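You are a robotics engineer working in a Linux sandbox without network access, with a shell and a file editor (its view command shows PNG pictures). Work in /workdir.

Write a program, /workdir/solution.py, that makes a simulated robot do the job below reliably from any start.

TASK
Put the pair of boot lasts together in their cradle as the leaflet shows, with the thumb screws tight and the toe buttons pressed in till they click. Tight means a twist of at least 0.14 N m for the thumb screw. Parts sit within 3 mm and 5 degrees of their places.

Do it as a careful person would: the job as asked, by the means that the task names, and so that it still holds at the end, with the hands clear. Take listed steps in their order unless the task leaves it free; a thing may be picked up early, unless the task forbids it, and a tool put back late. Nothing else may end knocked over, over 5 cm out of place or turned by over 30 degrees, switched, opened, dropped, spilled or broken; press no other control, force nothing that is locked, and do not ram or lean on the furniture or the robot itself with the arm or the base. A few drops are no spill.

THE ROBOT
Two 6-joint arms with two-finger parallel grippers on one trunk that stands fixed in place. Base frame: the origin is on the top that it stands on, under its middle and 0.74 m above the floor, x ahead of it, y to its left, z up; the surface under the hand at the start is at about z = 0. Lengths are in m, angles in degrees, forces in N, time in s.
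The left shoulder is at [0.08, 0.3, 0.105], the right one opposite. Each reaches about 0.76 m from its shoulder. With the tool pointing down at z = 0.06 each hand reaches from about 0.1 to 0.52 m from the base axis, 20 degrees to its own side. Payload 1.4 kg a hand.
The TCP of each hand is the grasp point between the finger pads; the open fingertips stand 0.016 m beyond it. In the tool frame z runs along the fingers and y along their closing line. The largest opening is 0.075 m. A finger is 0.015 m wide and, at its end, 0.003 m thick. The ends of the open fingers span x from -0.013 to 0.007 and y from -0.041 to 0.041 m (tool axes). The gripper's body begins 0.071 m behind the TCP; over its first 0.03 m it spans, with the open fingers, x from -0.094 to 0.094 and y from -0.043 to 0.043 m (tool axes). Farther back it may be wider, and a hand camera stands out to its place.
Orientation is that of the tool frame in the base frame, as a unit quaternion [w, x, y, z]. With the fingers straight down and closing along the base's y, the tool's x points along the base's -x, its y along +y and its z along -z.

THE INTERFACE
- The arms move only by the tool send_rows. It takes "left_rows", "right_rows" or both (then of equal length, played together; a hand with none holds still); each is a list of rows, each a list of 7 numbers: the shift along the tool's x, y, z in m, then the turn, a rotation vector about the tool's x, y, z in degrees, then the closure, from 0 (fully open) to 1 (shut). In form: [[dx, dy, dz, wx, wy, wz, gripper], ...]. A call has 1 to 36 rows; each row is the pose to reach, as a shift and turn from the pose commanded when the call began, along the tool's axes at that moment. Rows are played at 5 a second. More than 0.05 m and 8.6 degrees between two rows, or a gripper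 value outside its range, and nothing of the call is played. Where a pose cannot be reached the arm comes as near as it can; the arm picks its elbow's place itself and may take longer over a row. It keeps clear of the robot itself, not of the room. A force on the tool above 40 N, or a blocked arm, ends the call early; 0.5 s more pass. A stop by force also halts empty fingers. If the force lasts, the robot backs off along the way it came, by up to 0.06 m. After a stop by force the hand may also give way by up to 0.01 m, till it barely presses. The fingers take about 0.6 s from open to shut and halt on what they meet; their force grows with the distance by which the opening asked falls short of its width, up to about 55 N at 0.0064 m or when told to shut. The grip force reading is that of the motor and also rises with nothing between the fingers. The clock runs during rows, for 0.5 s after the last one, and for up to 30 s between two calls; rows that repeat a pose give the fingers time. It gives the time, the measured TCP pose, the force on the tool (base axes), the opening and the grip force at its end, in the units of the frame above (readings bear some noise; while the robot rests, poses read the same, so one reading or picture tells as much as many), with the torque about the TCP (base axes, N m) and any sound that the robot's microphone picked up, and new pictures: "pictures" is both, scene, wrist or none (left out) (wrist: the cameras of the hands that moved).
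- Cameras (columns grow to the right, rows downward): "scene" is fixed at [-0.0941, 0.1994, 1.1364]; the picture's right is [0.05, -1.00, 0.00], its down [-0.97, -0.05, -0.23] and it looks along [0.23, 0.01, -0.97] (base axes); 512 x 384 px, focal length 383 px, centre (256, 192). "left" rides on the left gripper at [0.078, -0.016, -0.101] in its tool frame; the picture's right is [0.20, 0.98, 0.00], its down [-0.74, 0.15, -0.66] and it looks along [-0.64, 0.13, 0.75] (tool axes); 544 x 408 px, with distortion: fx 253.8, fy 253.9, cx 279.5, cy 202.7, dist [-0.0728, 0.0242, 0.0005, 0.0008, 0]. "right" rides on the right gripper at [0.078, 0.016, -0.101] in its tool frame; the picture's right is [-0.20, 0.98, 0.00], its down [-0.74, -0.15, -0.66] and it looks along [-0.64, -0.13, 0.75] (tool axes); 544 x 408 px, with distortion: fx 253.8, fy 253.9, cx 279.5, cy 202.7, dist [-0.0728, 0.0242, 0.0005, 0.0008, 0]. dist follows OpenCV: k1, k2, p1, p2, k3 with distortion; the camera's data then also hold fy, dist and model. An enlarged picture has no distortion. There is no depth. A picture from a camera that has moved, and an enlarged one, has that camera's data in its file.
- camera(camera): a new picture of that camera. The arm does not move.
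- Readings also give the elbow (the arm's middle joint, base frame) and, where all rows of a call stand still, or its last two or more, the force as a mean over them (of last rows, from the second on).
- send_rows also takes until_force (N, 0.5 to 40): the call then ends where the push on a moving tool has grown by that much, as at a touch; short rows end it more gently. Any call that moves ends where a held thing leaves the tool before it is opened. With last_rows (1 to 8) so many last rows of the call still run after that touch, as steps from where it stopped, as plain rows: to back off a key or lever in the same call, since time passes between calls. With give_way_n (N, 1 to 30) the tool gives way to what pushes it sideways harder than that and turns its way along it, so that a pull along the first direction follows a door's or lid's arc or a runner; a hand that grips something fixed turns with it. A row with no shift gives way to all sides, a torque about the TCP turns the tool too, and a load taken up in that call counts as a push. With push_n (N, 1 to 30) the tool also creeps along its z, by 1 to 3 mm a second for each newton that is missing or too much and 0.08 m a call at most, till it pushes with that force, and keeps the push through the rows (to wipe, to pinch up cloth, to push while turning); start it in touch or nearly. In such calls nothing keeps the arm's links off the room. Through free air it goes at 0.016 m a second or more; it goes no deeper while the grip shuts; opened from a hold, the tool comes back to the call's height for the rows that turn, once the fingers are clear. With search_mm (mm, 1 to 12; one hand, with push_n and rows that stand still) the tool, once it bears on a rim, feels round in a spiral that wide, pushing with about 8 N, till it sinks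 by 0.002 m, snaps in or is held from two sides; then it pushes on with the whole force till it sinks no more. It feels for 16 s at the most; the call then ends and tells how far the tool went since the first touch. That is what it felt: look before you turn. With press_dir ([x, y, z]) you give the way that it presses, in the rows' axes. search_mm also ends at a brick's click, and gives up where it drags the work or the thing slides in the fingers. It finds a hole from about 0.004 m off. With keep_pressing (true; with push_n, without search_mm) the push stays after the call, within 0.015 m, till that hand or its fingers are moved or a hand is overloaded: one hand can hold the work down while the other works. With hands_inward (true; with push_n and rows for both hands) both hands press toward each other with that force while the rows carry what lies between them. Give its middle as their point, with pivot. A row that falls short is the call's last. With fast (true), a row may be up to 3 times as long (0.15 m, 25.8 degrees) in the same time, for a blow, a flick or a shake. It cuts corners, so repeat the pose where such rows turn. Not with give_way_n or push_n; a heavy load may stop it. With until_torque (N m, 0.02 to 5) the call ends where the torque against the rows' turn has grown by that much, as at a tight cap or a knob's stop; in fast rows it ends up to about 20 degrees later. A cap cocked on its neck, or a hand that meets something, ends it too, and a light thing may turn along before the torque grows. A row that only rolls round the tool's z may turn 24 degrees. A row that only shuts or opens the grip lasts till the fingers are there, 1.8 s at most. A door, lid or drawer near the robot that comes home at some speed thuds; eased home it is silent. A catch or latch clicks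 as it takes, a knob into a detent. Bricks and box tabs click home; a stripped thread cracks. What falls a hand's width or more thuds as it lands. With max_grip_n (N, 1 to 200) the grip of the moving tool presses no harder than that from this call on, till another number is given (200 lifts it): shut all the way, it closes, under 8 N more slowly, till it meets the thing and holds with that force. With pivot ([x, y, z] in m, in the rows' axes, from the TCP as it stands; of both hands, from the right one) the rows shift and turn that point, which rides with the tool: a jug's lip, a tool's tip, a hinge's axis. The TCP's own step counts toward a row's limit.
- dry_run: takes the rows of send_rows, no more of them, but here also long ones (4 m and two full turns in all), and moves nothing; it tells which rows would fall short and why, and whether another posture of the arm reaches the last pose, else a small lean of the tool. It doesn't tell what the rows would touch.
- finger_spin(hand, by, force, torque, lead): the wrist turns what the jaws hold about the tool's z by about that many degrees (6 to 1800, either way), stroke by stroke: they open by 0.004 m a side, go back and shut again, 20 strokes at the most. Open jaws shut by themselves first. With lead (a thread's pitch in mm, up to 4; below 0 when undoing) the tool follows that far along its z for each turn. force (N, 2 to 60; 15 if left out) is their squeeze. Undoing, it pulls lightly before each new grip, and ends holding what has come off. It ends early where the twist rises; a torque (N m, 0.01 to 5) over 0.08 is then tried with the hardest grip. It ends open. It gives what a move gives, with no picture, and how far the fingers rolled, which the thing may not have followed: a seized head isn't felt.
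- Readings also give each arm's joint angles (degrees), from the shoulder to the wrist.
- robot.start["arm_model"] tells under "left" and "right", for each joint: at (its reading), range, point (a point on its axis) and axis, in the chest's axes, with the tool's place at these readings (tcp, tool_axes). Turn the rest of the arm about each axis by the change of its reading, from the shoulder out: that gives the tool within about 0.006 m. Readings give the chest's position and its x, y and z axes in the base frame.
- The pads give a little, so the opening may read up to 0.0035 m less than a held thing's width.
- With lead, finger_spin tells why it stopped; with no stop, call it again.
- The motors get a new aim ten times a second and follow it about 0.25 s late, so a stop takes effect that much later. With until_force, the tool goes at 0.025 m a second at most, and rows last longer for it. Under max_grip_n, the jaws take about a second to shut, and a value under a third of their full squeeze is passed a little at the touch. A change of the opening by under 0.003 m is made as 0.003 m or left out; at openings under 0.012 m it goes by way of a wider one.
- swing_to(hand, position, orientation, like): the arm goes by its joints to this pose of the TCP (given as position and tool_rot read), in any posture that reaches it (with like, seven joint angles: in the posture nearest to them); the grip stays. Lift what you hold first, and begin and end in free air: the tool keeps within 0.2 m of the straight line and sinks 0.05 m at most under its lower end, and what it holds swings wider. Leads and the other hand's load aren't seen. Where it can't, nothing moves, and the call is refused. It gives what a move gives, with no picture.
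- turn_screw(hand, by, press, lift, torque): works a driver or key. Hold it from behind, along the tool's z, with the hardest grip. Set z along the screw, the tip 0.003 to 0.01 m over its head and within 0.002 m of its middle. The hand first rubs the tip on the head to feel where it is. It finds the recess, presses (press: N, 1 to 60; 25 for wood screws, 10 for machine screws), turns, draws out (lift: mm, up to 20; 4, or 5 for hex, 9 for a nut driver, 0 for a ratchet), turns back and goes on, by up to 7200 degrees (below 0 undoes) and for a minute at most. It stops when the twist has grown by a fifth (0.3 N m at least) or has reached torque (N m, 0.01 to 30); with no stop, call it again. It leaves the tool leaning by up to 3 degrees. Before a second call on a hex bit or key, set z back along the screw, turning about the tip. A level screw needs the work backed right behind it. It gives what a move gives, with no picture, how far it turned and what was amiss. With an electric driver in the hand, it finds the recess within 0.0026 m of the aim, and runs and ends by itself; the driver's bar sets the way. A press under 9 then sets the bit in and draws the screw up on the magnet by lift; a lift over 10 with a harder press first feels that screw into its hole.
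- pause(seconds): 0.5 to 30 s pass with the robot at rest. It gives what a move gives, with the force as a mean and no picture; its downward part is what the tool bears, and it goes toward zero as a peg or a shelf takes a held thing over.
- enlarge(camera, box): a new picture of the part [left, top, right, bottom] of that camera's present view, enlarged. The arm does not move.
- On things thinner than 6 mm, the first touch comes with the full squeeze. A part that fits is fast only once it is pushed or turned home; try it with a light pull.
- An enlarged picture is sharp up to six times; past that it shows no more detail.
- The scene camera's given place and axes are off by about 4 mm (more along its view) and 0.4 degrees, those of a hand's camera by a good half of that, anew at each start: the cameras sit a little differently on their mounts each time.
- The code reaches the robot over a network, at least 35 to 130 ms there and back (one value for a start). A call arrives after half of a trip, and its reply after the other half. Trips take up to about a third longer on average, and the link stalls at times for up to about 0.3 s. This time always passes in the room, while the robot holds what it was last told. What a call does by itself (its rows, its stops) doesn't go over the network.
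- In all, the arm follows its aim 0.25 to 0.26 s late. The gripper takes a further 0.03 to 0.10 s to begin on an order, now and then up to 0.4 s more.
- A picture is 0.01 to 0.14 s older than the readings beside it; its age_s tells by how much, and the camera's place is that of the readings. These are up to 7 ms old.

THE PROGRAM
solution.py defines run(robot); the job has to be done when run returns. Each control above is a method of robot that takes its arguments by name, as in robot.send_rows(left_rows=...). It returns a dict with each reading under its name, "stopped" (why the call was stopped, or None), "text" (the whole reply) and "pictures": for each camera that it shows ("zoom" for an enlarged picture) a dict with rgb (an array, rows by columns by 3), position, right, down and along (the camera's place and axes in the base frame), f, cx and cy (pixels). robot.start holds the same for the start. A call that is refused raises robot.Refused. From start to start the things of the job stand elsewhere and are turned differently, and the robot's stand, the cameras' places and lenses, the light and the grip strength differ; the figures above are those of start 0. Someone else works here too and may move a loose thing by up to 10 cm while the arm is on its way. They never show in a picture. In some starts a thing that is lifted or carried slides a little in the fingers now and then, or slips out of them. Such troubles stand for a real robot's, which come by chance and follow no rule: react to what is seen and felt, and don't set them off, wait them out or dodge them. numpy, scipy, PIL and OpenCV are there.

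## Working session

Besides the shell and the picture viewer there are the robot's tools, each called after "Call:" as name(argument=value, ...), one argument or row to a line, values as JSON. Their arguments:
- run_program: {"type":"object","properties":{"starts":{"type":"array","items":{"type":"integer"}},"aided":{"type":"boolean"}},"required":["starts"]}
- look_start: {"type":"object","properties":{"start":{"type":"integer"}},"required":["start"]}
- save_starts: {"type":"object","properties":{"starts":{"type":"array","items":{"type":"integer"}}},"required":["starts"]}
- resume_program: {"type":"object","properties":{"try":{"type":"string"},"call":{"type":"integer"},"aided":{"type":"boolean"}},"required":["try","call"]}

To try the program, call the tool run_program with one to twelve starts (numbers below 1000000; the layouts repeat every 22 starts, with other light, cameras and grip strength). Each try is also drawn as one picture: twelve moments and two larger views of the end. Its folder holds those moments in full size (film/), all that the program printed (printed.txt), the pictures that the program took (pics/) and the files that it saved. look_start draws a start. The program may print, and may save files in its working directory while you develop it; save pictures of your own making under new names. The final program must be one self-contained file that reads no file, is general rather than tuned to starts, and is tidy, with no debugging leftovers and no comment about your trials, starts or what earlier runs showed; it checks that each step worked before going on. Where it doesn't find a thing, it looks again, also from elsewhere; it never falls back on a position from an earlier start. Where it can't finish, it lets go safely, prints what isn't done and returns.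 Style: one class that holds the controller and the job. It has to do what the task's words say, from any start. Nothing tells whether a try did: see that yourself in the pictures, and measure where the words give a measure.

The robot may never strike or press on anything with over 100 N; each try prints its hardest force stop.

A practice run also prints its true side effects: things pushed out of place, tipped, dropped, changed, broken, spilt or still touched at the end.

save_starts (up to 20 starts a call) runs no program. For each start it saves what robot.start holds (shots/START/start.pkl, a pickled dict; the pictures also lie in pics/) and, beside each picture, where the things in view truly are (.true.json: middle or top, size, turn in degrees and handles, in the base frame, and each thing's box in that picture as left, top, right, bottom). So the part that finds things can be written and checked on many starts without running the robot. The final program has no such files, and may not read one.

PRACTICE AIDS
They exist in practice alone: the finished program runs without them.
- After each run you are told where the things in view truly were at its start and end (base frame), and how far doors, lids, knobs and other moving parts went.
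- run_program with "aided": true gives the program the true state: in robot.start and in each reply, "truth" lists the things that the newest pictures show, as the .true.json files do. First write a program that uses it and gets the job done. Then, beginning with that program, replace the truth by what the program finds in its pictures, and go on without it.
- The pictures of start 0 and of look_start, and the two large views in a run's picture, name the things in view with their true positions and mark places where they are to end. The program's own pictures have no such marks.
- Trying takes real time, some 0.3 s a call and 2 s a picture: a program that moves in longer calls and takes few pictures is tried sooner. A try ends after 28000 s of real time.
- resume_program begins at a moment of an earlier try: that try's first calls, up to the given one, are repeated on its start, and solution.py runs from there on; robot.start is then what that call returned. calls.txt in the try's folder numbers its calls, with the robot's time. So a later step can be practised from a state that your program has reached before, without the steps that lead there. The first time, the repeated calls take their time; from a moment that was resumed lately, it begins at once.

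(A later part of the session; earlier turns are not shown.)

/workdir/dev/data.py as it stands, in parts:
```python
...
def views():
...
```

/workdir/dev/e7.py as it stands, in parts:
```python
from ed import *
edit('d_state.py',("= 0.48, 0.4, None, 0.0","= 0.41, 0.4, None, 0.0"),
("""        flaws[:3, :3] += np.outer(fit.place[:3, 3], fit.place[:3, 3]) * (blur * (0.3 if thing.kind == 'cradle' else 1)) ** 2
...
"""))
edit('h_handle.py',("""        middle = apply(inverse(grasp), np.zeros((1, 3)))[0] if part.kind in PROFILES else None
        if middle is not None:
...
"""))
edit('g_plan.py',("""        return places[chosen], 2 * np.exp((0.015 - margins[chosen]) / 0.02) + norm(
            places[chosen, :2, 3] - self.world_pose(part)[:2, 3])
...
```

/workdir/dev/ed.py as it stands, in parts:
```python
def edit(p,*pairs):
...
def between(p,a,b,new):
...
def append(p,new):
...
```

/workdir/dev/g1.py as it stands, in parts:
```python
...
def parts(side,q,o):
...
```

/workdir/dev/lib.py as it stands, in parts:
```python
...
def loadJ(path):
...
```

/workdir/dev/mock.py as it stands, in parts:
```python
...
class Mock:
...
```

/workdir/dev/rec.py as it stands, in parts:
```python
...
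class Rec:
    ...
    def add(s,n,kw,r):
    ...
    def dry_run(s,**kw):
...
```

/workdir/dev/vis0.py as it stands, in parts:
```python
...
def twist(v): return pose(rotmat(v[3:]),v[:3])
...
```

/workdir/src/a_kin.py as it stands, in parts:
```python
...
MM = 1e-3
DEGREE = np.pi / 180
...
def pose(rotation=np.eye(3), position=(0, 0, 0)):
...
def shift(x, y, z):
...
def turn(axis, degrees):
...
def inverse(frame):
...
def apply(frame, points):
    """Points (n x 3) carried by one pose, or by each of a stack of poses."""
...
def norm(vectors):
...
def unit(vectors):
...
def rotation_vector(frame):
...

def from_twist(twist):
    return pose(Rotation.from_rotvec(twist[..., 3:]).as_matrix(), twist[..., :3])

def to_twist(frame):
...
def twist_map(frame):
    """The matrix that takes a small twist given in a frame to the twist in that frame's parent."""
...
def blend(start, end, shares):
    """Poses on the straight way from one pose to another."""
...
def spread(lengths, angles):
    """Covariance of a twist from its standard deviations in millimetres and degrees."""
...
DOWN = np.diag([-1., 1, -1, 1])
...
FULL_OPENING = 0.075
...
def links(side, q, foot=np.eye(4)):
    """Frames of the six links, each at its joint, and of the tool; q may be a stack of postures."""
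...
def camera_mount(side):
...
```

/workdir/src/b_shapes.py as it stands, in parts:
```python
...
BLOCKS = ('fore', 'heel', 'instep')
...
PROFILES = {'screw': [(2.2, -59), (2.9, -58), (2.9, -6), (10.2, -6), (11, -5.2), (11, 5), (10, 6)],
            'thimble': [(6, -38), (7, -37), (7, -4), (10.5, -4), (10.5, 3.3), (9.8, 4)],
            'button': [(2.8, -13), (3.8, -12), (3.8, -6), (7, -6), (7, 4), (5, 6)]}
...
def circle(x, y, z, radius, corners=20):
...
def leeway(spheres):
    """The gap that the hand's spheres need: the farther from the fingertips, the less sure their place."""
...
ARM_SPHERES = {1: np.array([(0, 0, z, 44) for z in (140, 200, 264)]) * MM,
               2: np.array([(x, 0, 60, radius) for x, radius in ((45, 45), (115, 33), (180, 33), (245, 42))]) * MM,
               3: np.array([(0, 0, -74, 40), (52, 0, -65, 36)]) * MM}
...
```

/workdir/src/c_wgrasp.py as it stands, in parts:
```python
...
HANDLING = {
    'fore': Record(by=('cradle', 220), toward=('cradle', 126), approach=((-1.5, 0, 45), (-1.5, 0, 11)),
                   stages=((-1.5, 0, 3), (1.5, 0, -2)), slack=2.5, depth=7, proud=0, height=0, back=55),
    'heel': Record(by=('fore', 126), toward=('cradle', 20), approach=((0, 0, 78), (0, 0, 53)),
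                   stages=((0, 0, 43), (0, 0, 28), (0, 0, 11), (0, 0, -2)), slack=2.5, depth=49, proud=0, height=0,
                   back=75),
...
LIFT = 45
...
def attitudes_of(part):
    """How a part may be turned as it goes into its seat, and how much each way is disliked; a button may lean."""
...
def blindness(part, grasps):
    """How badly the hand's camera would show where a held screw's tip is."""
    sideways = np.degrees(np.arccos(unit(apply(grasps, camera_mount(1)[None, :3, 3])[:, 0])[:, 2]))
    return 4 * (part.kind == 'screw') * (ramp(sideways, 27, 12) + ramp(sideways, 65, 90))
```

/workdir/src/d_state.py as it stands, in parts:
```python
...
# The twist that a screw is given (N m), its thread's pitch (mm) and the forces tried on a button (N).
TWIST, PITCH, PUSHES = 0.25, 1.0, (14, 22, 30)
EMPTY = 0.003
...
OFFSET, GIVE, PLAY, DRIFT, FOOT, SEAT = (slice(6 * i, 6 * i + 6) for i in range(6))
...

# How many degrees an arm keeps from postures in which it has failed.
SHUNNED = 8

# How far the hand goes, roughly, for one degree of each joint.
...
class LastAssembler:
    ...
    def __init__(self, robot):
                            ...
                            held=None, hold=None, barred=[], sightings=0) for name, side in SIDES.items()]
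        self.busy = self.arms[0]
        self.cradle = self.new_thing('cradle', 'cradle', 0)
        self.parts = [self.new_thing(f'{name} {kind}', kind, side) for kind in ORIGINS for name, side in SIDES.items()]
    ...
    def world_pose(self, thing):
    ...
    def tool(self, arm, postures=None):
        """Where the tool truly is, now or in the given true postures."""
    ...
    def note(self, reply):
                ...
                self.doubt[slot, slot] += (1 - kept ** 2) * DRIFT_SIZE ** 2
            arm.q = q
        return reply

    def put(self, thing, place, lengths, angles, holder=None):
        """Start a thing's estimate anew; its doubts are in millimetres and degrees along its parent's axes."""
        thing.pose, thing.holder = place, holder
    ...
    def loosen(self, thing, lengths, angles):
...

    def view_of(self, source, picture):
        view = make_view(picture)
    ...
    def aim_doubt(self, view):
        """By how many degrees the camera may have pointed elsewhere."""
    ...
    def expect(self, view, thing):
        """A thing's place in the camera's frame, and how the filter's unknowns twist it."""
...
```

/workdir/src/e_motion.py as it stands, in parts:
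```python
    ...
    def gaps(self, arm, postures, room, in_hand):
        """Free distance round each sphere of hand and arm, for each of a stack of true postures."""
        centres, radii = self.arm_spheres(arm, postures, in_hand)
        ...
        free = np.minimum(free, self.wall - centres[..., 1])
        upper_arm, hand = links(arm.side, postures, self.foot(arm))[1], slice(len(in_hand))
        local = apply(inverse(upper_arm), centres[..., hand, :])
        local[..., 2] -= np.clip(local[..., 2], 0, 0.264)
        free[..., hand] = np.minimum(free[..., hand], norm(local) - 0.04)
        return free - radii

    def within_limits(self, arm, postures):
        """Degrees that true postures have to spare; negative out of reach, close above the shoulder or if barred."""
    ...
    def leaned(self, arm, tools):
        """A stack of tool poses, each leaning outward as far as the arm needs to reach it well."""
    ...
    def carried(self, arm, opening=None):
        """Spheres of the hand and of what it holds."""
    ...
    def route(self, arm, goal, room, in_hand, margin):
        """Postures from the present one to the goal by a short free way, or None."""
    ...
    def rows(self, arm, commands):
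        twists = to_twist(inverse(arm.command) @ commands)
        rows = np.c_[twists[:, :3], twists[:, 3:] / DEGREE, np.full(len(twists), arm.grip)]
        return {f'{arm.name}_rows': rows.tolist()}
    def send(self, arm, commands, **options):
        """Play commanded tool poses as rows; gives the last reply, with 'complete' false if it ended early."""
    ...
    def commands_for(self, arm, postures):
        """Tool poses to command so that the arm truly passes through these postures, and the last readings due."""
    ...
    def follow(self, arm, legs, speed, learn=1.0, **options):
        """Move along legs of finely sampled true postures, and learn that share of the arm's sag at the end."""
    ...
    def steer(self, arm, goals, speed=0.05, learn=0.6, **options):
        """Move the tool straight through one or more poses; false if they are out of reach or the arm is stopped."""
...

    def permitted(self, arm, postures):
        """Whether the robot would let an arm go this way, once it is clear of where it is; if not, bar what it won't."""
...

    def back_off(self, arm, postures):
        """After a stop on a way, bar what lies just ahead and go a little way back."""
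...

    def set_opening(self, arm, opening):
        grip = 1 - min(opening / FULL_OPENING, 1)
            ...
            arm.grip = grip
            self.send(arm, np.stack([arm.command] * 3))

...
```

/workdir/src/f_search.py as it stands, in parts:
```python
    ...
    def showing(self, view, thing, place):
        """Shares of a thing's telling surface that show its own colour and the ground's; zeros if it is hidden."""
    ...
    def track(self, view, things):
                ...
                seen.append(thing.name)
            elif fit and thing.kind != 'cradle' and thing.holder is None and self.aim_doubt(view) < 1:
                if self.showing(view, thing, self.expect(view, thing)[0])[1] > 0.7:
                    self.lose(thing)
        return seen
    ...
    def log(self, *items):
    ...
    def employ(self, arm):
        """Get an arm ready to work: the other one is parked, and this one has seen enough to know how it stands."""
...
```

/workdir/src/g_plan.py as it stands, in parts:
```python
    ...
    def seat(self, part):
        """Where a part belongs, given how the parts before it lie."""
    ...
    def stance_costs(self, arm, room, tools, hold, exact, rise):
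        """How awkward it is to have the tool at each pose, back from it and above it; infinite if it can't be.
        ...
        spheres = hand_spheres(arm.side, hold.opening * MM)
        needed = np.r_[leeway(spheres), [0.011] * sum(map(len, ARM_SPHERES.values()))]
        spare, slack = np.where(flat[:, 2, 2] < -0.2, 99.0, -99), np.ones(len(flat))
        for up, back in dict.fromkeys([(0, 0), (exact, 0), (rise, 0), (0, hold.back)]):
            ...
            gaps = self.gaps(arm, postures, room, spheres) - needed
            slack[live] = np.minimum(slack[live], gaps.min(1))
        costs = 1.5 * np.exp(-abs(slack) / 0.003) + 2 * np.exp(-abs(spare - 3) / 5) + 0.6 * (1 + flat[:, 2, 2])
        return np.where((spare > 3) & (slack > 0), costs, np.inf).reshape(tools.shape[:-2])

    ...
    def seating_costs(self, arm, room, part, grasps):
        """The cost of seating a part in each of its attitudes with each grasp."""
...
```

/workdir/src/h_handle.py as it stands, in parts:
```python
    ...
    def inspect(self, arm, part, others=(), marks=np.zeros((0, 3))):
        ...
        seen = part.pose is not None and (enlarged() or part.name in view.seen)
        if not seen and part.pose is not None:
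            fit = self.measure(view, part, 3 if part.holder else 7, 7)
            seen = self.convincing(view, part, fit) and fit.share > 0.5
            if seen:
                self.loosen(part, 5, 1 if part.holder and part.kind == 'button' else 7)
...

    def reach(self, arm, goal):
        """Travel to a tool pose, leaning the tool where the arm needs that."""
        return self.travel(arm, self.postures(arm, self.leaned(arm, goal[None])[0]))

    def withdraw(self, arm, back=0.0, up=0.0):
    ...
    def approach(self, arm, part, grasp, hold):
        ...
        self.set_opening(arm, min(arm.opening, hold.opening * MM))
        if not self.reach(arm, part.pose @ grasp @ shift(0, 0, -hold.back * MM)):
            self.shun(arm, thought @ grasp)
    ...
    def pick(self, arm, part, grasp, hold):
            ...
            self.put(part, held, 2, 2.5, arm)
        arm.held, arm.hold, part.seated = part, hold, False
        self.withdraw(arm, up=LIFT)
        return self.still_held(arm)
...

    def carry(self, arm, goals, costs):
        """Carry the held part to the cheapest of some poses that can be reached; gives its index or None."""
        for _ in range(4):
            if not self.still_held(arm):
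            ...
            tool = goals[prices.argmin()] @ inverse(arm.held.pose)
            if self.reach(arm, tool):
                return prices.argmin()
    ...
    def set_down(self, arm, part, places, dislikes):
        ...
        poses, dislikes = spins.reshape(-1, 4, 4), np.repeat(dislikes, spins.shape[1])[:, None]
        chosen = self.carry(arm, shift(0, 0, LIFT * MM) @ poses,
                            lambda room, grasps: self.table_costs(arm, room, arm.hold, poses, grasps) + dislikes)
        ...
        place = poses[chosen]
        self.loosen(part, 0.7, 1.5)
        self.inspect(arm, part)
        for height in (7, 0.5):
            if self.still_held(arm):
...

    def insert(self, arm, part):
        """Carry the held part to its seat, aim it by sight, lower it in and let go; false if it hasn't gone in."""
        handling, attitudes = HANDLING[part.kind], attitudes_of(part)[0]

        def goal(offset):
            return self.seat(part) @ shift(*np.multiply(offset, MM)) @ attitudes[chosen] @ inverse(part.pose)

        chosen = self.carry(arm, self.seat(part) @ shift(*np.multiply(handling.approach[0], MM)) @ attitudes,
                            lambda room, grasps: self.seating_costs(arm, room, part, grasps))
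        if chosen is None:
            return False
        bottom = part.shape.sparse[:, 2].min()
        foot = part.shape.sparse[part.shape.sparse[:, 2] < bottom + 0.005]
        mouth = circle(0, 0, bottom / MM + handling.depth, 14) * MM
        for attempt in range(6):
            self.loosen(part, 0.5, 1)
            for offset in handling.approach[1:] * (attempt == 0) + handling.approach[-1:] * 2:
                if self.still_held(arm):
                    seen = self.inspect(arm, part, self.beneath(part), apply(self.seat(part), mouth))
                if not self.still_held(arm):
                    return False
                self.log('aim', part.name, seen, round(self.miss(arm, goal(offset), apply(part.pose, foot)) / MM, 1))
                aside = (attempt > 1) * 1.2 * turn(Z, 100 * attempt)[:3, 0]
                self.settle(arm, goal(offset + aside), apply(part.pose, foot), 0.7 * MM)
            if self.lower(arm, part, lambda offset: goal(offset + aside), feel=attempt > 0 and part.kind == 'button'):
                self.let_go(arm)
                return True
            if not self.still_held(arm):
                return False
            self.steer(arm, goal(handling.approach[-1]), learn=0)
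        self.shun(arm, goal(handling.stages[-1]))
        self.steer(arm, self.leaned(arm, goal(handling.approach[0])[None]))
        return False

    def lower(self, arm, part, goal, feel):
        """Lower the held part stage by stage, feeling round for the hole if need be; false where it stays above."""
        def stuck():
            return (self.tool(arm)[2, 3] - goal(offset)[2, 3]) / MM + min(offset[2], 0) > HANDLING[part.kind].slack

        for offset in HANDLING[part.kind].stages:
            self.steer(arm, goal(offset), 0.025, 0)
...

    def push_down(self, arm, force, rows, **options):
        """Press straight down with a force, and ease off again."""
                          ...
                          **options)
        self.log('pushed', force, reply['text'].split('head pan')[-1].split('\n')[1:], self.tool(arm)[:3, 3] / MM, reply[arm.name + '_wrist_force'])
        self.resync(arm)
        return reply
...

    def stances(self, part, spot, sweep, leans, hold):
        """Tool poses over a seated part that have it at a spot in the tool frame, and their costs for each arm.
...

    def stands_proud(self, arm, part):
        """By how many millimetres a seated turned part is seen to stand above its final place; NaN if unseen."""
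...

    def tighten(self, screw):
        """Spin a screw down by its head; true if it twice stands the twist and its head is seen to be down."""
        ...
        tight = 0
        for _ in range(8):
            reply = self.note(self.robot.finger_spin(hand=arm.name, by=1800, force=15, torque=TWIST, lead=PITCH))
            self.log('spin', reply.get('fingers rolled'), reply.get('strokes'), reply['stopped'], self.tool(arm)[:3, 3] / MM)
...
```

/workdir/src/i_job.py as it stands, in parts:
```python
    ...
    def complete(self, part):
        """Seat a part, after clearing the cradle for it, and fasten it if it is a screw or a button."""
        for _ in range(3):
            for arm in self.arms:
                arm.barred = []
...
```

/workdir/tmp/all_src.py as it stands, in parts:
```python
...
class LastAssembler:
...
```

```bash
cd /workdir/dev; cat > e.py <<'E'
from ed import *
append('b_shapes.py','''

def segment_distance(points, start, end):
    along = np.subtract(end, start)
    return norm(points - start - np.clip((points - start) @ along / (along @ along), 0, 1)[..., None] * along)


# The robot keeps a stouter hand than the true one off its own body; these spheres stand for it.
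GUARDED = np.array([(1, -2, 4, 23), (-19, -2, -28, 32), (-18, 1, -74, 53), (-65, -1, -76, 53), (-44, 0, -163, 46),
                    (89, -20, -111, 25), (18, -4, -78, 25)]) * MM


def guard_gap(q):
    """Roughly how far either hand may still go toward its shoulder, its foot, the post or its upper arm."""
    frames = links(1, q)
    centres = apply(frames[-1], GUARDED[:, :3])
    distances = [segment_distance(centres, (0.06, 0.3, 0), (0.06, 0.3, 0.103)) - 0.05,
                 norm((np.abs(centres - [0.059, 0.3, 0]) - [0.024, 0.096, 0.046]).clip(0)),
                 segment_distance(centres, (0.013, 0, 0), (-0.177, 0, 0.7)) - 0.013,
                 segment_distance(centres, (0, 0, 0), (0, 0, 0.047)) - 0.035,
                 segment_distance(apply(inverse(frames[1]), centres), (0, 0, 0), (0, 0, 0.264)) - 0.028]
    return (np.min(distances, 0) - GUARDED[:, 3]).min(-1)
''')
edit('a_kin.py',('''def from_twist(twist):''','''def unwound(vectors):
    """A series of rotation vectors that starts near zero, made to run on smoothly past half a turn."""
    series = [np.zeros(3)]
    for vector in vectors:
        choices = vector + unit(vector) * 2 * np.pi * np.arange(-1, 2)[:, None]
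        series.append(choices[norm(choices - series[-1]).argmin()])
    return np.array(series[1:])


def from_twist(twist):'''))
edit('e_motion.py',
('''        """Free distance round each sphere of hand and arm, for each of a stack of true postures."""''',
 '''        """Free distance round each sphere of hand and arm, and then the guard's, for a stack of true postures."""'''),
('''        upper_arm, hand = links(arm.side, postures, self.foot(arm))[1], slice(len(in_hand))
        local = apply(inverse(upper_arm), centres[..., hand, :])
        local[..., 2] -= np.clip(local[..., 2], 0, 0.264)
        free[..., hand] = np.minimum(free[..., hand], norm(local) - 0.04)
        return free - radii
''','''        upper_arm, hand = links(arm.side, postures, self.foot(arm))[1], slice(len(in_hand))
        local = apply(inverse(upper_arm), centres[:, hand])
        free[:, hand] = np.minimum(free[:, hand], segment_distance(local, (0, 0, 0), (0, 0, 0.264)) - 0.04)
        return np.c_[free - radii, guard_gap(postures - arm.errors[OFFSET]) + GUARD_DOUBT]
'''),
('twists[:, 3:] / DEGREE, np.full','unwound(twists[:, 3:]) / DEGREE, np.full'),
('''    def set_opening(self, arm, opening):''','''    def set_opening(self, arm, opening, **options):'''),
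('''            self.send(arm, np.stack([arm.command] * 3))''','''            self.send(arm, np.stack([arm.command] * 3), **options)'''))
between('e_motion.py','    def permitted(','    def back_off(','''    def permitted(self, arm, way, onward):
        """Whether the robot would let an arm go a way and onward, once it is under way; bars what it won't."""
        postures = np.r_[way[np.linspace(0, len(way) - 1, 37 - len(onward)).astype(int)[1:]], onward]
        text = self.robot.dry_run(**self.rows(arm, self.commands_for(arm, postures)[0]))['text']
        short = [int(row) - 1 for row in re.findall(r'\\d+', text.partition('(')[0])]
        short = [row for count, row in enumerate(short) if row != count or row > 8]
        on_way = [row for row in short if row < 36 - len(onward)]
        arm.barred += list(postures[on_way or short[-1:]])
        if short:
            self.log('barred', arm.name, postures[short[0]], short[0], len(short), guard_gap(postures[short[0]] - arm.errors[OFFSET]) / MM, text.partition('(')[2][:70])
        return not short

    def travel(self, arm, goal, room=None, onward=np.zeros((0, 6))):
        """Go to a true posture through free air; false if there is no way there and onward, or the arm was stopped."""
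        room, in_hand = room or self.room(arm), self.carried(arm, max(arm.opening, FULL_OPENING * (1 - arm.grip)))
        for margin in (0.022, 0.022, 0.012, 0.012, 0.006):
            if self.within_limits(arm, np.r_[goal[None], onward]).min() <= 0:
                break
            stops = self.route(arm, goal, room, in_hand, margin)
            legs = stops and [np.linspace(a, b, 40) for a, b in zip(stops, stops[1:])]
            if legs and self.permitted(arm, np.concatenate(legs), onward):
                reply = self.follow(arm, legs, 0.22, 0.85)
                if not reply['complete'] and 'left the tool' not in (reply['stopped'] or ''):
                    self.back_off(arm, np.concatenate(legs))
                return reply['complete']
        return False

''')
edit('g_plan.py',
('''        needed = np.r_[leeway(spheres), [0.011] * sum(map(len, ARM_SPHERES.values()))]
        spare, slack = np.where(flat[:, 2, 2] < -0.2, 99.0, -99), np.ones(len(flat))''',
'''        needed = np.r_[leeway(spheres), [0.011] * sum(map(len, ARM_SPHERES.values())), 0]
        spare, (slack, guard) = np.where(flat[:, 2, 2] < -0.2, 99.0, -99), np.ones((2, len(flat)))'''),
('''            slack[live] = np.minimum(slack[live], gaps.min(1))
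''','''            slack[live], guard[live] = np.minimum(slack[live], gaps.min(1)), np.minimum(guard[live], gaps[:, -1])
'''),
('''        return np.where((spare > 3)''','''        costs += 4 * ramp(guard, 2.5 * GUARD_DOUBT, 0)
        return np.where((spare > 3)'''))
edit('d_state.py',
('''# How many degrees an arm keeps from postures in which it has failed.
SHUNNED = 8
''','''# How many degrees an arm keeps from postures in which it has failed, and how far the guard's model may be off.
SHUNNED, GUARD_DOUBT = 8, 6 * MM
'''),
('TWIST, PITCH, PUSHES = 0.25, 1.0, (14, 22, 30)','TWIST, PITCH, PUSHES = 0.22, 1.0, (14, 19, 25)'),
('''        self.busy = self.arms[0]
''','''        self.busy, self.latched = self.arms[0], False
'''),
('''            arm.q = q
        return reply
''','''            arm.q = q
        for sound in re.findall('snap|click|pop', reply.get('heard') or ''):
            self.latched = sound != 'pop'
        return reply
'''),
('''    def view_of(self''','''    def unsettle(self, part, degrees):
        """Allow that a held part has swung about the line between the finger pads."""
        axes = twist_map(inverse(part.pose) @ shift(0, 0, 8 * MM))
        self.doubt[np.ix_(part.slot, part.slot)] += axes @ spread(0.5, (0.5, degrees, 0.5)) @ axes.T

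    def view_of(self'''))
edit('f_search.py',
('''            elif fit and thing.kind != 'cradle' and thing.holder is None and self.aim_doubt(view) < 1:
                if self.showing(view, thing, self.expect(view, thing)[0])[1] > 0.7:
''','''            elif fit and thing.holder is None and (thing.kind in BLOCKS or thing.kind in PROFILES and not thing.seated):
                if self.aim_doubt(view) < 1 and self.showing(view, thing, self.expect(view, thing)[0])[1] > 0.7:
'''))
edit('c_wgrasp.py',
('''approach=((0, 0, 78), (0, 0, 53)),
                   stages=((0, 0, 43), (0, 0, 28), (0, 0, 11), (0, 0, -2)),''','''approach=((-2.5, 0, 78), (-2.5, 0, 54)),
                   stages=((-2.5, 0, 42), (-0.5, 0, 28), (0, 0, 11), (0, 0, -2)),'''),
('''    """How badly the hand's camera would show where a held screw's tip is."""
''','''    """How badly the hand's camera would show where a held screw's tip is, or the tenon under a held heel."""
    if part.kind == 'heel':
        tenon = apply(inverse(grasps @ camera_mount(part.side)), np.array([[85, 0, -10]]) * MM)[:, 0]
        return 2 * np.maximum(ramp(np.abs(tenon[:, 1] / tenon[:, 2]), 0.7, 1), grasps[:, 0, 0] < 0)
'''))
edit('h_handle.py',
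('''        if not seen and part.pose is not None:
            fit = self.measure''','''        if not seen and part.pose is not None:
            if part.holder and part.kind != 'button':
                self.unsettle(part, 10)
            fit = self.measure'''),
('''    def reach(self, arm, goal):
        """Travel to a tool pose, leaning the tool where the arm needs that."""
        return self.travel(arm, self.postures(arm, self.leaned(arm, goal[None])[0]))
''','''    def reach(self, arm, goal, then):
        """Travel to a tool pose, leaning where the arm needs that, if the tool can go on from there to another."""
        postures = self.postures(arm, blend(self.leaned(arm, goal[None])[0], then, np.linspace(0, 1, 5)))
        return self.travel(arm, postures[0], onward=postures[1:])
'''),
('''part.pose @ grasp @ shift(0, 0, -hold.back * MM)):''','''part.pose @ grasp @ shift(0, 0, -hold.back * MM), part.pose @ grasp):'''),
('''        arm.held, arm.hold, part.seated = part, hold, False
''','''        arm.held, arm.hold, part.seated, self.latched = part, hold, False, False
'''),
('''    def carry(self, arm, goals, costs):
        """Carry the held part to the cheapest of some poses that can be reached; gives its index or None."""
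        for _ in range(4):''','''    def carry(self, arm, goals, above, costs):
        """Carry the held part over the cheapest of some poses that can be reached; gives its index or None."""
        for _ in range(6):'''),
('''            if self.reach(arm, tool):''','''            if self.reach(arm, shift(*above) @ tool, tool):'''),
('''self.carry(arm, shift(0, 0, LIFT * MM) @ poses,''','''self.carry(arm, poses, (0, 0, LIFT * MM),'''),
('''        self.loosen(part, 0.7, 1.5)
        self.inspect(arm, part)
        for height''','''        self.unsettle(part, 3)
        self.inspect(arm, part)
        for height'''))
between('h_handle.py','    def insert(','    def push_down(','''    def insert(self, arm, part):
        """Carry the held part to its seat, aim it by sight, lower it in and let go; false if it hasn't gone in."""
        handling, attitudes = HANDLING[part.kind], attitudes_of(part)[0]

        def goal(offset):
            return self.seat(part) @ shift(*(offset + aside) * MM) @ attitudes[chosen] @ inverse(part.pose)

        low, aside = np.add(handling.stages[-1], (0, 0, handling.slack)) * MM, np.zeros(3)
        chosen = self.carry(arm, self.seat(part) @ shift(*low) @ attitudes,
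                            self.seat(part)[:3, :3] @ (np.multiply(handling.approach[0], MM) - low),
                            lambda room, grasps: self.seating_costs(arm, room, part, grasps))
        if chosen is None:
            return False
        for attempt in range(7):
            aside = (attempt > 1) * 1.2 * turn(Z, 100 * attempt - 110)[:3, 0]
            self.unsettle(part, 6 if attempt and part.kind != 'button' else 1.5)
            if not self.aim(arm, part, goal, handling.approach[1:] * (attempt == 0) + handling.approach[-1:] * 2):
                break
            if self.lower(arm, part, goal, feel=attempt > 0 and part.kind == 'button'):
                self.let_go(arm)
                return True
            if not self.still_held(arm) or not self.steer(arm, goal(handling.approach[-1]), learn=0):
                break
        if self.still_held(arm):
            self.shun(arm, goal(handling.stages[-1]))
            self.steer(arm, self.leaned(arm, goal(handling.approach[0])[None]))
        return False

    def aim(self, arm, part, goal, offsets):
        """Bring the held part by sight to these offsets from its seat; false if it is lost or the arm falls short."""
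        bottom = part.shape.sparse[:, 2].min()
        foot = part.shape.sparse[part.shape.sparse[:, 2] < bottom + 0.005]
        mouth = circle(0, 0, bottom / MM + HANDLING[part.kind].depth, 14) * MM
        for block in self.beneath(part)[1:]:
            self.loosen(block, (0.6, 0.6, 0.1), (0.1, 0.1, 0.3))
        for offset in offsets:
            if self.still_held(arm):
                seen = self.inspect(arm, part, self.beneath(part), apply(self.seat(part), mouth))
            if not self.still_held(arm):
                return False
            self.log('aim', part.name, seen, round(self.miss(arm, goal(offset), apply(part.pose, foot)) / MM, 1), [n[0] + n.split()[-1][0] for n in self.views[-1].seen] if self.views else '')
            if not self.settle(arm, goal(offset), apply(part.pose, foot), 0.7 * MM):
                return False
        return self.still_held(arm)

    def lower(self, arm, part, goal, feel):
        """Lower the held part stage by stage, feeling round for the hole if need be; false where it stays above."""
        handling = HANDLING[part.kind]

        def stuck(lead=0.0):
            heights = np.stack([self.tool(arm), goal(offset)]) @ part.pose @ [lead, 0, 0, 1]
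            return (heights[0, 2] - heights[1, 2]) / MM + min(offset[2], 0) > handling.slack + 25 * lead

        for offset in handling.stages:
            self.steer(arm, goal(offset), 0.025, 0)
            if feel and self.still_held(arm) and stuck():
                self.log('feel')
                self.push_down(arm, 8, 5, search_mm=3)
                if self.still_held(arm):
                    self.steer(arm, goal(offset), 0.025, 0)
            entering = part.kind == 'heel' and offset is handling.stages[0]
            if entering and self.still_held(arm):
                self.unsettle(part, 3)
                self.inspect(arm, part, self.beneath(part))
            if not self.still_held(arm):
                return False
            self.log('stage', offset, to_twist(inverse(self.seat(part)) @ self.world_pose(part)) / np.r_[[MM] * 3, [DEGREE] * 3])
            if stuck(0.06 * entering):
                return False
        return True

''')
edit('h_handle.py',('''        self.log('pushed', force, reply['text'].split('head pan')[-1].split('\\n')[1:], self''','''        self.log('pushed', force, reply.get('heard'), self'''))
between('h_handle.py','    def stances(','    def stands_proud(','''    def stances(self, part, spot, leans, hold):
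        """Grasps round a seated part that have it at a spot in the tool frame: by arm, lean and clockwise heading."""
        self.put(part, pose(position=part.pose[:3, 3]), (0.7, 0.7, 1), 1)
        grasps = turn(Z, np.arange(0, -360, -10)) @ DOWN @ turn(Y, leans)[:, None] @ shift(*np.negative(spot) * MM)
        costs = [self.stance_costs(arm, self.room(arm, without=part, parked=True), part.pose @ grasps, hold, 0, 0)
                 + 0.7 * (arm is not self.busy) for arm in self.arms]
        return grasps, np.array(costs) + np.abs(leans)[:, None] / 15

''')
between('h_handle.py','    def tighten(',None,'''    def widest_sweep(self, screw, hold):
        """The arm that can turn a seated screw farthest in one stroke and the grasps along that stroke, or None."""
        grasps, costs = self.stances(screw, (1, 0, 13), np.array([0, -8, 8, -16, 16, -24, 24]), hold)
        headings = (np.arange(36)[:, None] + np.arange(23)) % 36
        worst = np.maximum.accumulate(costs[:, :, headings], -1)
        merits = np.log(np.arange(23) + 0.01) - 0.15 * worst
        arm, lean, first, steps = np.unravel_index(merits.argmax(), merits.shape)
        return (self.arms[arm], grasps[lean, headings[first, :steps + 1]]) if steps >= 4 else None

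    def swivel(self, arm, screw, grasps, speed, sink=0.0, **options):
        """Turn the hand about a screw through a series of grasps, going down by so much on the way."""
        tools = shift(0, 0, np.linspace(0, -sink, len(grasps))) @ pose(position=screw.pose[:3, 3]) @ grasps
        postures = self.postures(arm, tools)
        if np.isnan(postures).any():
            return {'complete': False, 'stopped': None}
        return self.follow(arm, [postures], speed, 0 if options else 0.6, **options)

    def turn_down(self, arm, screw, grasps, hold):
        """Turn a screw stroke by stroke: quickly and lightly till it binds, then twice slowly up to the twist."""
        here, bound, turned, pads = len(grasps) // 2, 0, 0, np.array([[0, 0, 0.013]])
        while turned < 3000:
            firm = bound or turned > 2200
            first = max(0, here - 5) if firm else 0
            if not self.swivel(arm, screw, grasps[first:here + 1][::-1], 0.2)['complete']:
                return False
            if turned < 500 or firm:
                self.loosen(screw, (0.3, 0.3, 0.5), 0.1)
                self.inspect(arm, screw, self.beneath(screw))
            self.settle(arm, pose(position=screw.pose[:3, 3]) @ grasps[first], pads, 1.5 * MM)
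            self.set_opening(arm, 0.0, max_grip_n=200 if firm else 15)
            gripped, stroke = arm.opening > 0.015, grasps[first:first + 6] if firm else grasps
            reply = gripped and self.swivel(arm, screw, stroke, 0.01 if firm else 0.2, len(stroke) * PITCH / 20 * MM,
                                            until_torque=TWIST if firm else 0.08)
            here = norm(rotation_vector(inverse(pose(position=screw.pose[:3, 3]) @ grasps) @ self.tool(arm))).argmin()
            self.log('stroke', firm, turned, here - first, arm.opening, reply and (reply['stopped'], reply[arm.name + '_wrist_torque'], reply[arm.name + '_wrist_force']), (self.tool(arm) @ [0, 0, 0.013, 1] - screw.pose[:, 3])[:3] / MM, (screw.pose - self.seat(screw))[2, 3] / MM)
            self.set_opening(arm, hold.opening * MM, max_grip_n=200)
            held_back = gripped and 'torque' in (reply['stopped'] or '')
            if not held_back and not (gripped and reply['complete']):
                return False
            bound, turned = held_back * (max(bound, firm) + 1), turned + 10 * max(here - first, 3)
            if bound == 3:
                return True
            sunk = screw.pose[2, 3] - (here - first) * PITCH / 36 * MM
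            screw.pose[2, 3] = max(sunk, self.seat(screw)[2, 3])
        return False

    def tighten(self, screw):
        """Turn a seated screw down by its head; true if it has stood the twist and its head is seen to be down."""
        hold = Record(opening=32, back=35)
        sweep = self.widest_sweep(screw, hold)
        if sweep is None:
            return False
        arm, grasps = sweep
        self.employ(arm)
        self.log('over', screw.name, arm.name, len(grasps))
        if not screw.seated or not self.approach(arm, screw, grasps[len(grasps) // 2], hold):
            return False
        tight = self.turn_down(arm, screw, grasps, hold)
        self.withdraw(arm, hold.back)
        return not self.stands_proud(arm, screw) > 2 and tight

    def press(self, button):
        """Press a seated button with the shut fingertips, harder each time, till it clicks."""
        hold = Record(opening=0, back=35)
        grasps, costs = self.stances(button, (1.5, 0, 25), np.array([0, -8, 8, -16, 16, -24, 24]), hold)
        arm, *best = np.unravel_index(costs.argmin(), costs.shape)
        arm = self.arms[arm]
        if self.latched or np.isinf(costs.min()):
            return self.latched
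        self.employ(arm)
        self.log('over', button.name, arm.name, costs.min())
        if not button.seated or not self.approach(arm, button, grasps[tuple(best)], hold):
            return False
        for force in PUSHES:
            if not self.latched:
                self.push_down(arm, force, 12)
        self.withdraw(arm, hold.back)
        self.check_seated(arm, button)
        return self.latched and button.seated
''')
edit('i_job.py',('''        for _ in range(8):
            if part.holder''','''        for _ in range(12):
            if part.holder'''),
('''        """Seat a part, after clearing the cradle for it, and fasten it if it is a screw or a button."""
''','''        """Seat a part, after clearing the cradle for it, and fasten it if it is a screw or a button."""
        self.latched = False
'''))
E
python3 e.py; cat t7.py; sed -n '/^def why/,$p' lib.py; cat mock.py | head -60; ls ../runs/025_start0/*.pkl ../runs/025_start2/*.pkl ../runs/025_start6/*.pkl ../runs/025_start5/*.pkl
```

```text
"plan offline from true places"
from lib import *
import json
def world(n):
    st=pickle.load(open(f'/workdir/shots/{n}/start.pkl','rb'));J=LastAssembler(Fake(st));T=json.load(open(f'/workdir/shots/{n}/pics/000_scene.true.json'))['things']
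    cy={0:.28,4:.28,8:.28,10:.28,11:.28,12:.28,13:.28,1:.38,6:.38,16:.38,18:.38,5:.33,15:.33,3:.23,2:.18,14:.18,7:.13,17:.08,19:.08,9:.03}[n]
    cx=.285 if n in(3,5,7,15) else .335
    J.put(J.cradle,shift(cx,cy,0),1,1);J.far=cx+.148;J.wall=cy+.41;J.clear[:,(CELLS[:,0,0]>-.03)&(CELLS[:,0,0]<.64)]=True;J.clear[:,:,CELLS[0,:,1]>J.wall]=False;J.clear[:,:,CELLS[0,:,1]<cy-.42]=False
    J.no_leaflet[:]=abs(CELLS[0,:,1]-cy)>.2
    for th in T:
        t,P=truth_pose(J,th)
        if t:J.put(t,P,1,1)
        else:
            k=[k for k in PROFILES if k in th['name']]
            if k:
                p=J.missing(k)[0] if k[0]!='button' else J.pair('button')['blue' in th['name']]
                z=np.array(PROFILES[p.kind])[:,1];P=shift(*th['centre'])@turn(Z,th['yaw'])@turn(Y,th.get('tilt',0))@shift(0,0,-(z.min()+z.max())/2*MM);J.put(p,P,1,1)
            elif 'tread' in th['name']:
                pts=apply(shift(*th['centre'])@turn(Z,th['yaw']),grid(np.linspace(-.5,.5,30)*th['size'][0],np.linspace(-.5,.5,30)*th['size'][1],[0]));J.clear[:2]&=~footprint(pts)
    for t in J.known():J.clear|=footprint(apply(t.pose,t.shape.points))
    return J
def tilt(T):return round(np.degrees(np.arctan2(T[2,0],-T[2,2])))
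if __name__=='__main__':
  for n in eval(sys.argv[1]):
    J=world(n);out=[];t0=time.time()
    def do(p,aside=False):
        for k in range(3):
            for J.daring in (0,.012,.026):
                J.clutter=None;m=J.plan(p,aside)
                if m:break
            if m is None:out.append(p.name+' NONE');break
            J.busy=m.arm
            out.append('%s%s:%s%.1f/%d%s'%(p.name[0],p.kind[0],m.arm.name[0],m.cost,tilt(p.pose@m.grasp),'' if m.place is None else '>')+('*%d'%[h is m.hold for h in p.holds].index(True) if m.hold is not p.holds[0] else '')+('!' if J.daring else ''))
            if m.place is None:break
            p.pose=m.place
            if aside:return
        if not aside:p.pose=J.seat(p);p.seated=True
        if not aside and p.kind in('screw','button'):
            c=J.stances(p,*(((0,0,12),np.arange(-60,61,30),[0],Record(opening=30,back=35)) if p.kind=='screw' else ((1.5,0,25),[0],(0,-8,8,-16,16),Record(opening=0,back=35))))[1];out.append('(%.1f)'%c.min())
    for p in J.known()[1:]:
        if p.kind in PROFILES and J.support(apply(p.pose,p.shape.points)).max()>0:do(p,True)
    for p in J.parts:
        if p.pose is not None:do(p)
        else:p.pose=J.seat(p);p.seated=True
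    print(n,' '.join(out),round(time.time()-t0),flush=True)
def why(J,p,n=6,tools=None,rise=LIFT,arms=None):
    h=p.holds[int(os.environ.get('H',0))];room=J.room((arms or J.arms)[0],without=p,parked=True)
    if tools is None:tools=(spins_of(p,p.pose[None],15)[0][:,None]@h.grasps).reshape(-1,4,4)
    tools=tools[tools[:,2,2]<-.2]
    for arm in arms or J.arms:
        room=J.room(arm,without=p,parked=True);sp=hand_spheres(arm.side,h.opening*MM);needed=.5*MM+.035*np.r_[norm(sp[:,:3]-[0,0,.012]),[.3]*9]
        q=np.stack([J.postures(arm,t) for t in (tools,J.leaned(arm,tools@shift(0,0,-h.back*MM)),J.leaned(arm,shift(0,0,rise*MM)@tools))],1);s=J.within_limits(arm,q)
        ok=np.flatnonzero(s.min(1)>-8)
        if not len(ok):print(arm.name,'unreachable');continue
        g=J.gaps(arm,q[ok],room,sp)-needed
        for j in np.argsort(-np.minimum(g.min((1,2))*1000,(s[ok].min(1)-3)))[:n]:
            k,i=np.unravel_index(g[j].argmin(),g[j].shape);c=J.arm_spheres(arm,q[ok[j],k],sp)[0][i]
            print(arm.name[0],angs(tools[ok[j]]),q[ok[j],0].round(),'spare',s[ok[j]].round(),'slack %.1f'%(g[j].min()*1000),'way',k,(sp[i]*1000).round() if i<len(sp) else 'link%d'%(i-len(sp)),'at',(c*1000).round(),'vs',(room.tree.data[room.tree.query(c)[1]]*1000).round())
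def overlay(e,p):
    if not e.get('fits') or os.environ.get('N'):return p['rgb'][...,::-1].copy()
    im=make_view(p).rgb[...,::-1].copy()
    for n,U,M in e['fits']:
        for u,m in zip(U.astype(float),M):
            if abs(u).max()<3000:cv2.circle(im,tuple(np.round(u*16).astype(int).tolist()),14,(0,255,255) if m>.4 else (255,0,255),-1,cv2.LINE_AA,4)
    return im
"kinematic stand-in for the robot, to shake out coding errors"
from lib import *
class Mock:
    class Refused(Exception):pass
    def __init__(s,n):
        s.start=pickle.load(open(f'/workdir/shots/{n}/start.pkl','rb'));s.st=dict(s.start);s.n=0;s.rows=0
        s.T={h:tool_pose(sd,np.delete(s.st[h+'_joint angles'],2)) for h,sd in SIDES.items()}
        import json;s.st['truth']=s.start['truth']=json.load(open(f'/workdir/shots/{n}/pics/000_scene.true.json'))['things']
    def rep(s,p={}):
        for h,sd in SIDES.items():s.st[h+'_joint angles']=np.insert(posture(sd,s.T[h]),2,0).tolist()
        return {**s.st,'stopped':None,'text':'','pictures':p}
    def swing_to(s,hand,position,orientation,like):
        s.T[hand]=tool_pose(SIDES[hand],np.delete(like,2));return s.rep()
    def send_rows(s,**kw):
        for h in SIDES:
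            if h+'_rows' in kw:
                r=np.array(kw[h+'_rows']);P=from_twist(np.c_[r[:,:3],r[:,3:6]*DEGREE]);d=to_twist(inverse(np.r_[np.eye(4)[None],P[:-1]])@P)
                assert len(r)<=36 and norm(d[:,:3]).max()<.05 and norm(d[:,3:]).max()<8.6*DEGREE,(norm(d[:,:3]).max(),norm(d[:,3:]).max()/DEGREE)
                s.T[h]=s.T[h]@P[-1];s.rows+=len(r);s.st[h+'_opening']=.075*(1-r[-1,6])
        return s.rep()
    def pic(s,c):
        p=dict(s.start['pictures'][c])
        if c!='scene':C=s.T[c]@camera_mount(SIDES[c]);p.update(position=C[:3,3],right=C[:3,0],down=C[:3,1],along=C[:3,2])
        return p
    def camera(s,camera):return {'text':'','pictures':{camera:s.pic(camera)}}
    def enlarge(s,camera,box):return {'text':'','pictures':{'zoom':s.pic(camera)}}
../runs/025_start0/J_1086.pkl
../runs/025_start0/J_1391.pkl
../runs/025_start0/J_1655.pkl
../runs/025_start0/J_1832.pkl
../runs/025_start0/J_2008.pkl
../runs/025_start0/J_226.pkl
../runs/025_start0/J_254.pkl
../runs/025_start0/J_282.pkl
../runs/025_start0/J_308.pkl
../runs/025_start0/J_340.pkl
../runs/025_start0/J_402.pkl
../runs/025_start0/J_459.pkl
../runs/025_start0/J_550.pkl
../runs/025_start0/J_731.pkl
../runs/025_start0/J_814.pkl
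../runs/025_start0/log.pkl
../runs/025_start2/J_1015.pkl
../runs/025_start2/J_117.pkl
../runs/025_start2/J_1256.pkl
../runs/025_start2/J_1438.pkl
../runs/025_start2/J_160.pkl
../runs/025_start2/J_1622.pkl
../runs/025_start2/J_500.pkl
../runs/025_start2/J_535.pkl
../runs/025_start2/J_711.pkl
../runs/025_start2/J_744.pkl
../runs/025_start2/J_89.pkl
../runs/025_start2/J_974.pkl
../runs/025_start2/log.pkl
../runs/025_start5/J_148.pkl
../runs/025_start5/J_218.pkl
../runs/025_start5/J_248.pkl
../runs/025_start5/J_276.pkl
../runs/025_start5/J_328.pkl
../runs/025_start5/J_368.pkl
../runs/025_start5/J_490.pkl
../runs/025_start5/J_496.pkl
../runs/025_start5/log.pkl
../runs/025_start6/J_152.pkl
../runs/025_start6/J_400.pkl
../runs/025_start6/J_435.pkl
../runs/025_start6/J_466.pkl
../runs/025_start6/J_566.pkl
../runs/025_start6/J_603.pkl
../runs/025_start6/J_618.pkl
../runs/025_start6/J_624.pkl
../runs/025_start6/log.pkl
```

```bash
cd /workdir/dev; export OMP_NUM_THREADS=1 OPENBLAS_NUM_THREADS=1; cat > t13.py <<'E'
from mock import *
class M(Mock):
    k=0
    def dry_run(s,**kw):
        r=np.array(list(kw.values())[0]);assert len(r)<=36;return {'text':'every row is in reach'}
    def send_rows(s,**kw):
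        r=Mock.send_rows(s,**kw);s.n+=1
        for h in SIDES:
            if h+'_rows' in kw and kw[h+'_rows'][-1][6]==1:r[h+'_opening']=s.st[h+'_opening']=.02
        if 'until_torque' in kw:
            s.k+=1
            if s.k>4:r['stopped']='torque'
        if 'push_n' in kw:r['heard']='snap'
        return r
J=loadJ(sys.argv[1]);J.latched=False;R=J.robot=M(0)
for a in J.arms:
    R.T[a.name]=a.command;a.barred=[]
exec(open('rec.py').read().split('def fmt')[1].split('def attach')[0].join(['def fmt','']))
J.log=lambda *a:a[0]!='~' and print(R.n,R.rows,*map(fmt,a))
J.inspect=lambda *a,**k:True
J.lean_of=lambda v,b:J.seat(b);J.photograph=lambda a:None
for i in eval(sys.argv[2]):
    t=time.time();J.complete(J.parts[i]);print(J.parts[i].name,J.parts[i].done,time.time()-t)
E
python3 t13.py 025_start0/J_254.pkl '[2,3,4,6,10]'
```

```text
0 0 move left heel (left 2.5 True 75 0)
5 31 closed left heel 0.02 [0.0007 0.0011 0.0009 0.0046 -0.0045 -0.0020]
6 37 in hand [0.72 1.09 0.87 0.26 -0.26 -0.11]
7 45 aim left heel True 15.1 
10 57 aim left heel True 2.9 
13 68 aim left heel True 3.3 
17 84 stage (-2.5 0 42) [-3.2 -1.4 43.9 0.4 0.3 -0.1]
18 90 stage (-0.5 0 28) [-0.2 0.5 26.3 -0.1 -0.1 0.0]
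19 96 stage (0 0 11) [0.3 -0.4 9.2 0.2 -0.2 -0.2]
20 101 stage (0 0 -2) [0.3 -0.1 -3.7 -0.1 -0.1 0.1]
23 114 seated? left heel [0.32 -0.13 0.00 0.00 0.00 0.14]
left heel True 2.1340482234954834
23 114 move right heel (left 2.4 True 75 0)
27 143 closed right heel 0.02 [-0.0003 0.0007 0.0011 -0.0044 -0.0025 0.0030]
28 149 in hand [-0.32 0.74 1.06 -0.25 -0.14 0.17]
29 157 aim right heel True 15.3 
32 171 aim right heel True 5.6 
35 183 aim right heel True 5.8 
39 200 stage (-2.5 0 42) [-3.4 4.7 43.8 0.5 0.5 -0.1]
40 207 stage (-0.5 0 28) [-0.1 -1.8 26.3 -0.2 -0.2 0.0]
41 213 stage (0 0 11) [-0.0 3.6 9.3 0.5 -0.1 0.0]
42 219 stage (0 0 -2) [0.5 -1.3 -3.7 -0.2 -0.2 -0.0]
45 232 seated? right heel [0.52 -1.28 0.00 0.00 0.00 -0.04]
right heel True 1.9074828624725342
45 232 move left instep (left 5.7 True 72 0)
52 275 closed left instep 0.02 [0.0058 0.0007 -0.0001 -0.0003 -0.0103 -0.0047]
53 281 in hand [5.8 0.7 -0.1 -0.0 -0.6 -0.3]
54 301 aim left instep True 25.6 
57 314 aim left instep True 5.6 
60 323 aim left instep True 3.7 
63 332 aim left instep True 4.1 
67 345 stage (-1 0 13) [0.6 1.0 10.3 -0.1 -0.3 0.2]
68 350 stage (-0.5 0 5) [1.0 -0.8 1.9 -0.1 -0.4 -0.1]
69 354 stage (0 0 -2) [1.6 0.5 -4.5 -0.1 -0.3 0.3]
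72 366 seated? left instep [1.6 0.5 0.0 0.0 0.0 0.3]
left instep True 1.2300395965576172
72 366 move left screw (left 1.5 True 34 0)
79 401 closed left screw 0.02 [-0.0019 -0.0011 0.0036 -0.0009 -0.0071 -0.0043]
80 407 in hand [-1.9 0.0 3.6 -0.0 -0.4 -0.2]
81 429 aim left screw True 12.9 
84 440 aim left screw True 2.9 
87 452 aim left screw True 4 
91 469 stage (0 0 47) [0.3 2.5 46.9 -0.3 -0.8 -135.6]
92 475 stage (0 0 36) [0.1 -1.2 34.1 0.2 0.1 -134.7]
93 480 stage (0 0 24) [0.2 1.6 23.8 -0.3 -0.7 -135.5]
96 491 seated? left screw [0.0 0.0 5.0 0.0 0.0 0.0]
96 491 over left screw left 23
107 593 stroke False 0 22 0.02 (None (-0.01 0 -0.02) (-0.3 -0.5 0.6)) [-1.3 -3.6 -1.0] 5
112 661 stroke False 220 22 0.02 (None (-0.01 0 -0.02) (-0.3 -0.5 0.6)) [-0.7 -2.2 -0.6] 4.39
117 729 stroke False 440 22 0.02 (None (-0.01 0 -0.02) (-0.3 -0.5 0.6)) [-0.6 -2.0 -0.6] 3.78
123 799 stroke False 660 22 0.02 (None (-0.01 0 -0.02) (-0.3 -0.5 0.6)) [-0.6 -2.3 -1.2] 3.17
128 867 stroke False 880 22 0.02 (torque (-0.01 0 -0.02) (-0.3 -0.5 0.6)) [-0.6 -1.9 -0.6] 2.56
132 907 stroke 1 1100 5 0.02 (torque (-0.01 0 -0.02) (-0.3 -0.5 0.6)) [-0.4 -2.1 0.4] 1.94
136 947 stroke 2 1150 5 0.02 (torque (-0.01 0 -0.02) (-0.3 -0.5 0.6)) [-0.2 -1.7 0.5] 1.81
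138 955 proud left screw [0.0 0.0 2.5]
138 955 over left screw left 23
145 1033 stroke False 0 22 0.02 (torque (-0.01 0 -0.02) (-0.3 -0.5 0.6)) [-0.1 -2.3 -0.3] 2.5
152 1081 stroke 1 220 5 0.02 (torque (-0.01 0 -0.02) (-0.3 -0.5 0.6)) [-0.22 -0.70 0.14] 1.89
156 1121 stroke 2 270 5 0.02 (torque (-0.01 0 -0.02) (-0.3 -0.5 0.6)) [-0.2 -1.8 0.6] 1.75
158 1129 proud left screw [0.0 0.0 2.5]
158 1129 over left screw left 23
165 1207 stroke False 0 22 0.02 (torque (-0.01 0 -0.02) (-0.3 -0.5 0.6)) [-0.0 -2.5 -0.1] 2.5
172 1255 stroke 1 220 5 0.02 (torque (-0.01 0 -0.02) (-0.3 -0.5 0.6)) [0.05 -0.12 0.43] 1.89
176 1295 stroke 2 270 5 0.02 (torque (-0.01 0 -0.02) (-0.3 -0.5 0.6)) [-0.1 -1.8 0.7] 1.75
178 1303 proud left screw [0.0 0.0 2.5]
178 1303 over left screw left 23
185 1381 stroke False 0 22 0.02 (torque (-0.01 0 -0.02) (-0.3 -0.5 0.6)) [0.0 -2.8 0.0] 2.5
192 1429 stroke 1 220 5 0.02 (torque (-0.01 0 -0.02) (-0.3 -0.5 0.6)) [0.08 -0.18 0.58] 1.89
196 1469 stroke 2 270 5 0.02 (torque (-0.01 0 -0.02) (-0.3 -0.5 0.6)) [-0.1 -1.8 0.8] 1.75
198 1477 proud left screw [0.0 0.0 2.5]
198 1477 over left screw left 23
207 1561 stroke False 0 22 0.02 (torque (-0.01 0 -0.02) (-0.3 -0.5 0.6)) [0.0 -3.0 0.0] 2.5
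214 1609 stroke 1 220 5 0.02 (torque (-0.01 0 -0.02) (-0.3 -0.5 0.6)) [0.09 -0.23 0.69] 1.89
218 1649 stroke 2 270 5 0.02 (torque (-0.01 0 -0.02) (-0.3 -0.5 0.6)) [-0.1 -1.9 0.9] 1.75
220 1657 proud left screw [0.0 0.0 2.5]
220 1657 over left screw left 23
229 1741 stroke False 0 22 0.02 (torque (-0.01 0 -0.02) (-0.3 -0.5 0.6)) [-0.1 -3.3 -0.2] 2.5
236 1789 stroke 1 220 5 0.02 (torque (-0.01 0 -0.02) (-0.3 -0.5 0.6)) [0.12 -0.28 0.79] 1.89
240 1829 stroke 2 270 5 0.02 (torque (-0.01 0 -0.02) (-0.3 -0.5 0.6)) [-0.1 -1.9 1.0] 1.75
242 1837 proud left screw [0.0 0.0 2.5]
242 1837 over left screw left 23
251 1921 stroke False 0 22 0.02 (torque (-0.01 0 -0.02) (-0.3 -0.5 0.6)) [-0.4 -3.5 -0.4] 2.5
258 1969 stroke 1 220 5 0.02 (torque (-0.01 0 -0.02) (-0.3 -0.5 0.6)) [0.12 -0.31 0.82] 1.89
262 2009 stroke 2 270 5 0.02 (torque (-0.01 0 -0.02) (-0.3 -0.5 0.6)) [-0.1 -2.0 1.1] 1.75
264 2017 proud left screw [0.0 0.0 2.5]
264 2017 over left screw left 23
273 2101 stroke False 0 22 0.02 (torque (-0.01 0 -0.02) (-0.3 -0.5 0.6)) [-0.4 -3.8 -0.2] 2.5
280 2149 stroke 1 220 5 0.02 (torque (-0.01 0 -0.02) (-0.3 -0.5 0.6)) [-0.09 -0.25 0.55] 1.89
287 2197 stroke 2 270 5 0.02 (torque (-0.01 0 -0.02) (-0.3 -0.5 0.6)) [-0.9 -2.6 -0.0] 1.75
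289 2205 proud left screw [0.0 0.0 2.5]
289 2205 over left screw left 23
300 2296 stroke False 0 22 0.02 (torque (-0.01 0 -0.02) (-0.3 -0.5 0.6)) [-0.3 -4.0 -0.1] 2.5
307 2344 stroke 1 220 5 0.02 (torque (-0.01 0 -0.02) (-0.3 -0.5 0.6)) [0.17 -0.11 0.53] 1.89
311 2384 stroke 2 270 5 0.02 (torque (-0.01 0 -0.02) (-0.3 -0.5 0.6)) [-0.0 -1.9 1.1] 1.75
313 2392 proud left screw [0.0 0.0 2.5]
left screw False 4.277479887008667
313 2392 move left button (left 8 False 24 0)
320 2439 closed left button 0.02 [0.0007 0.0011 -0.0037 -0.0002 0.0015 -0.0001]
321 2445 in hand [0.7 -0.0 -3.7 -0.0 0.1 -0.0]
327 2483 move left button (left 3.9 True 24 0)
333 2511 closed left button 0.02 [0.0014 -0.0013 0.0036 0.0014 -0.0075 -0.0089]
334 2517 in hand [1.4 0.0 3.6 0.0 -0.4 -0.5]
340 2549 move left button (left 3.8 True 24 0)
346 2572 closed left button 0.02 [-0.0037 0.0025 0.0011 0.0007 0.0050 0.0086]
347 2578 in hand [-3.7 -0.0 1.1 0.0 0.3 0.5]
left button False 10.331852674484253
```

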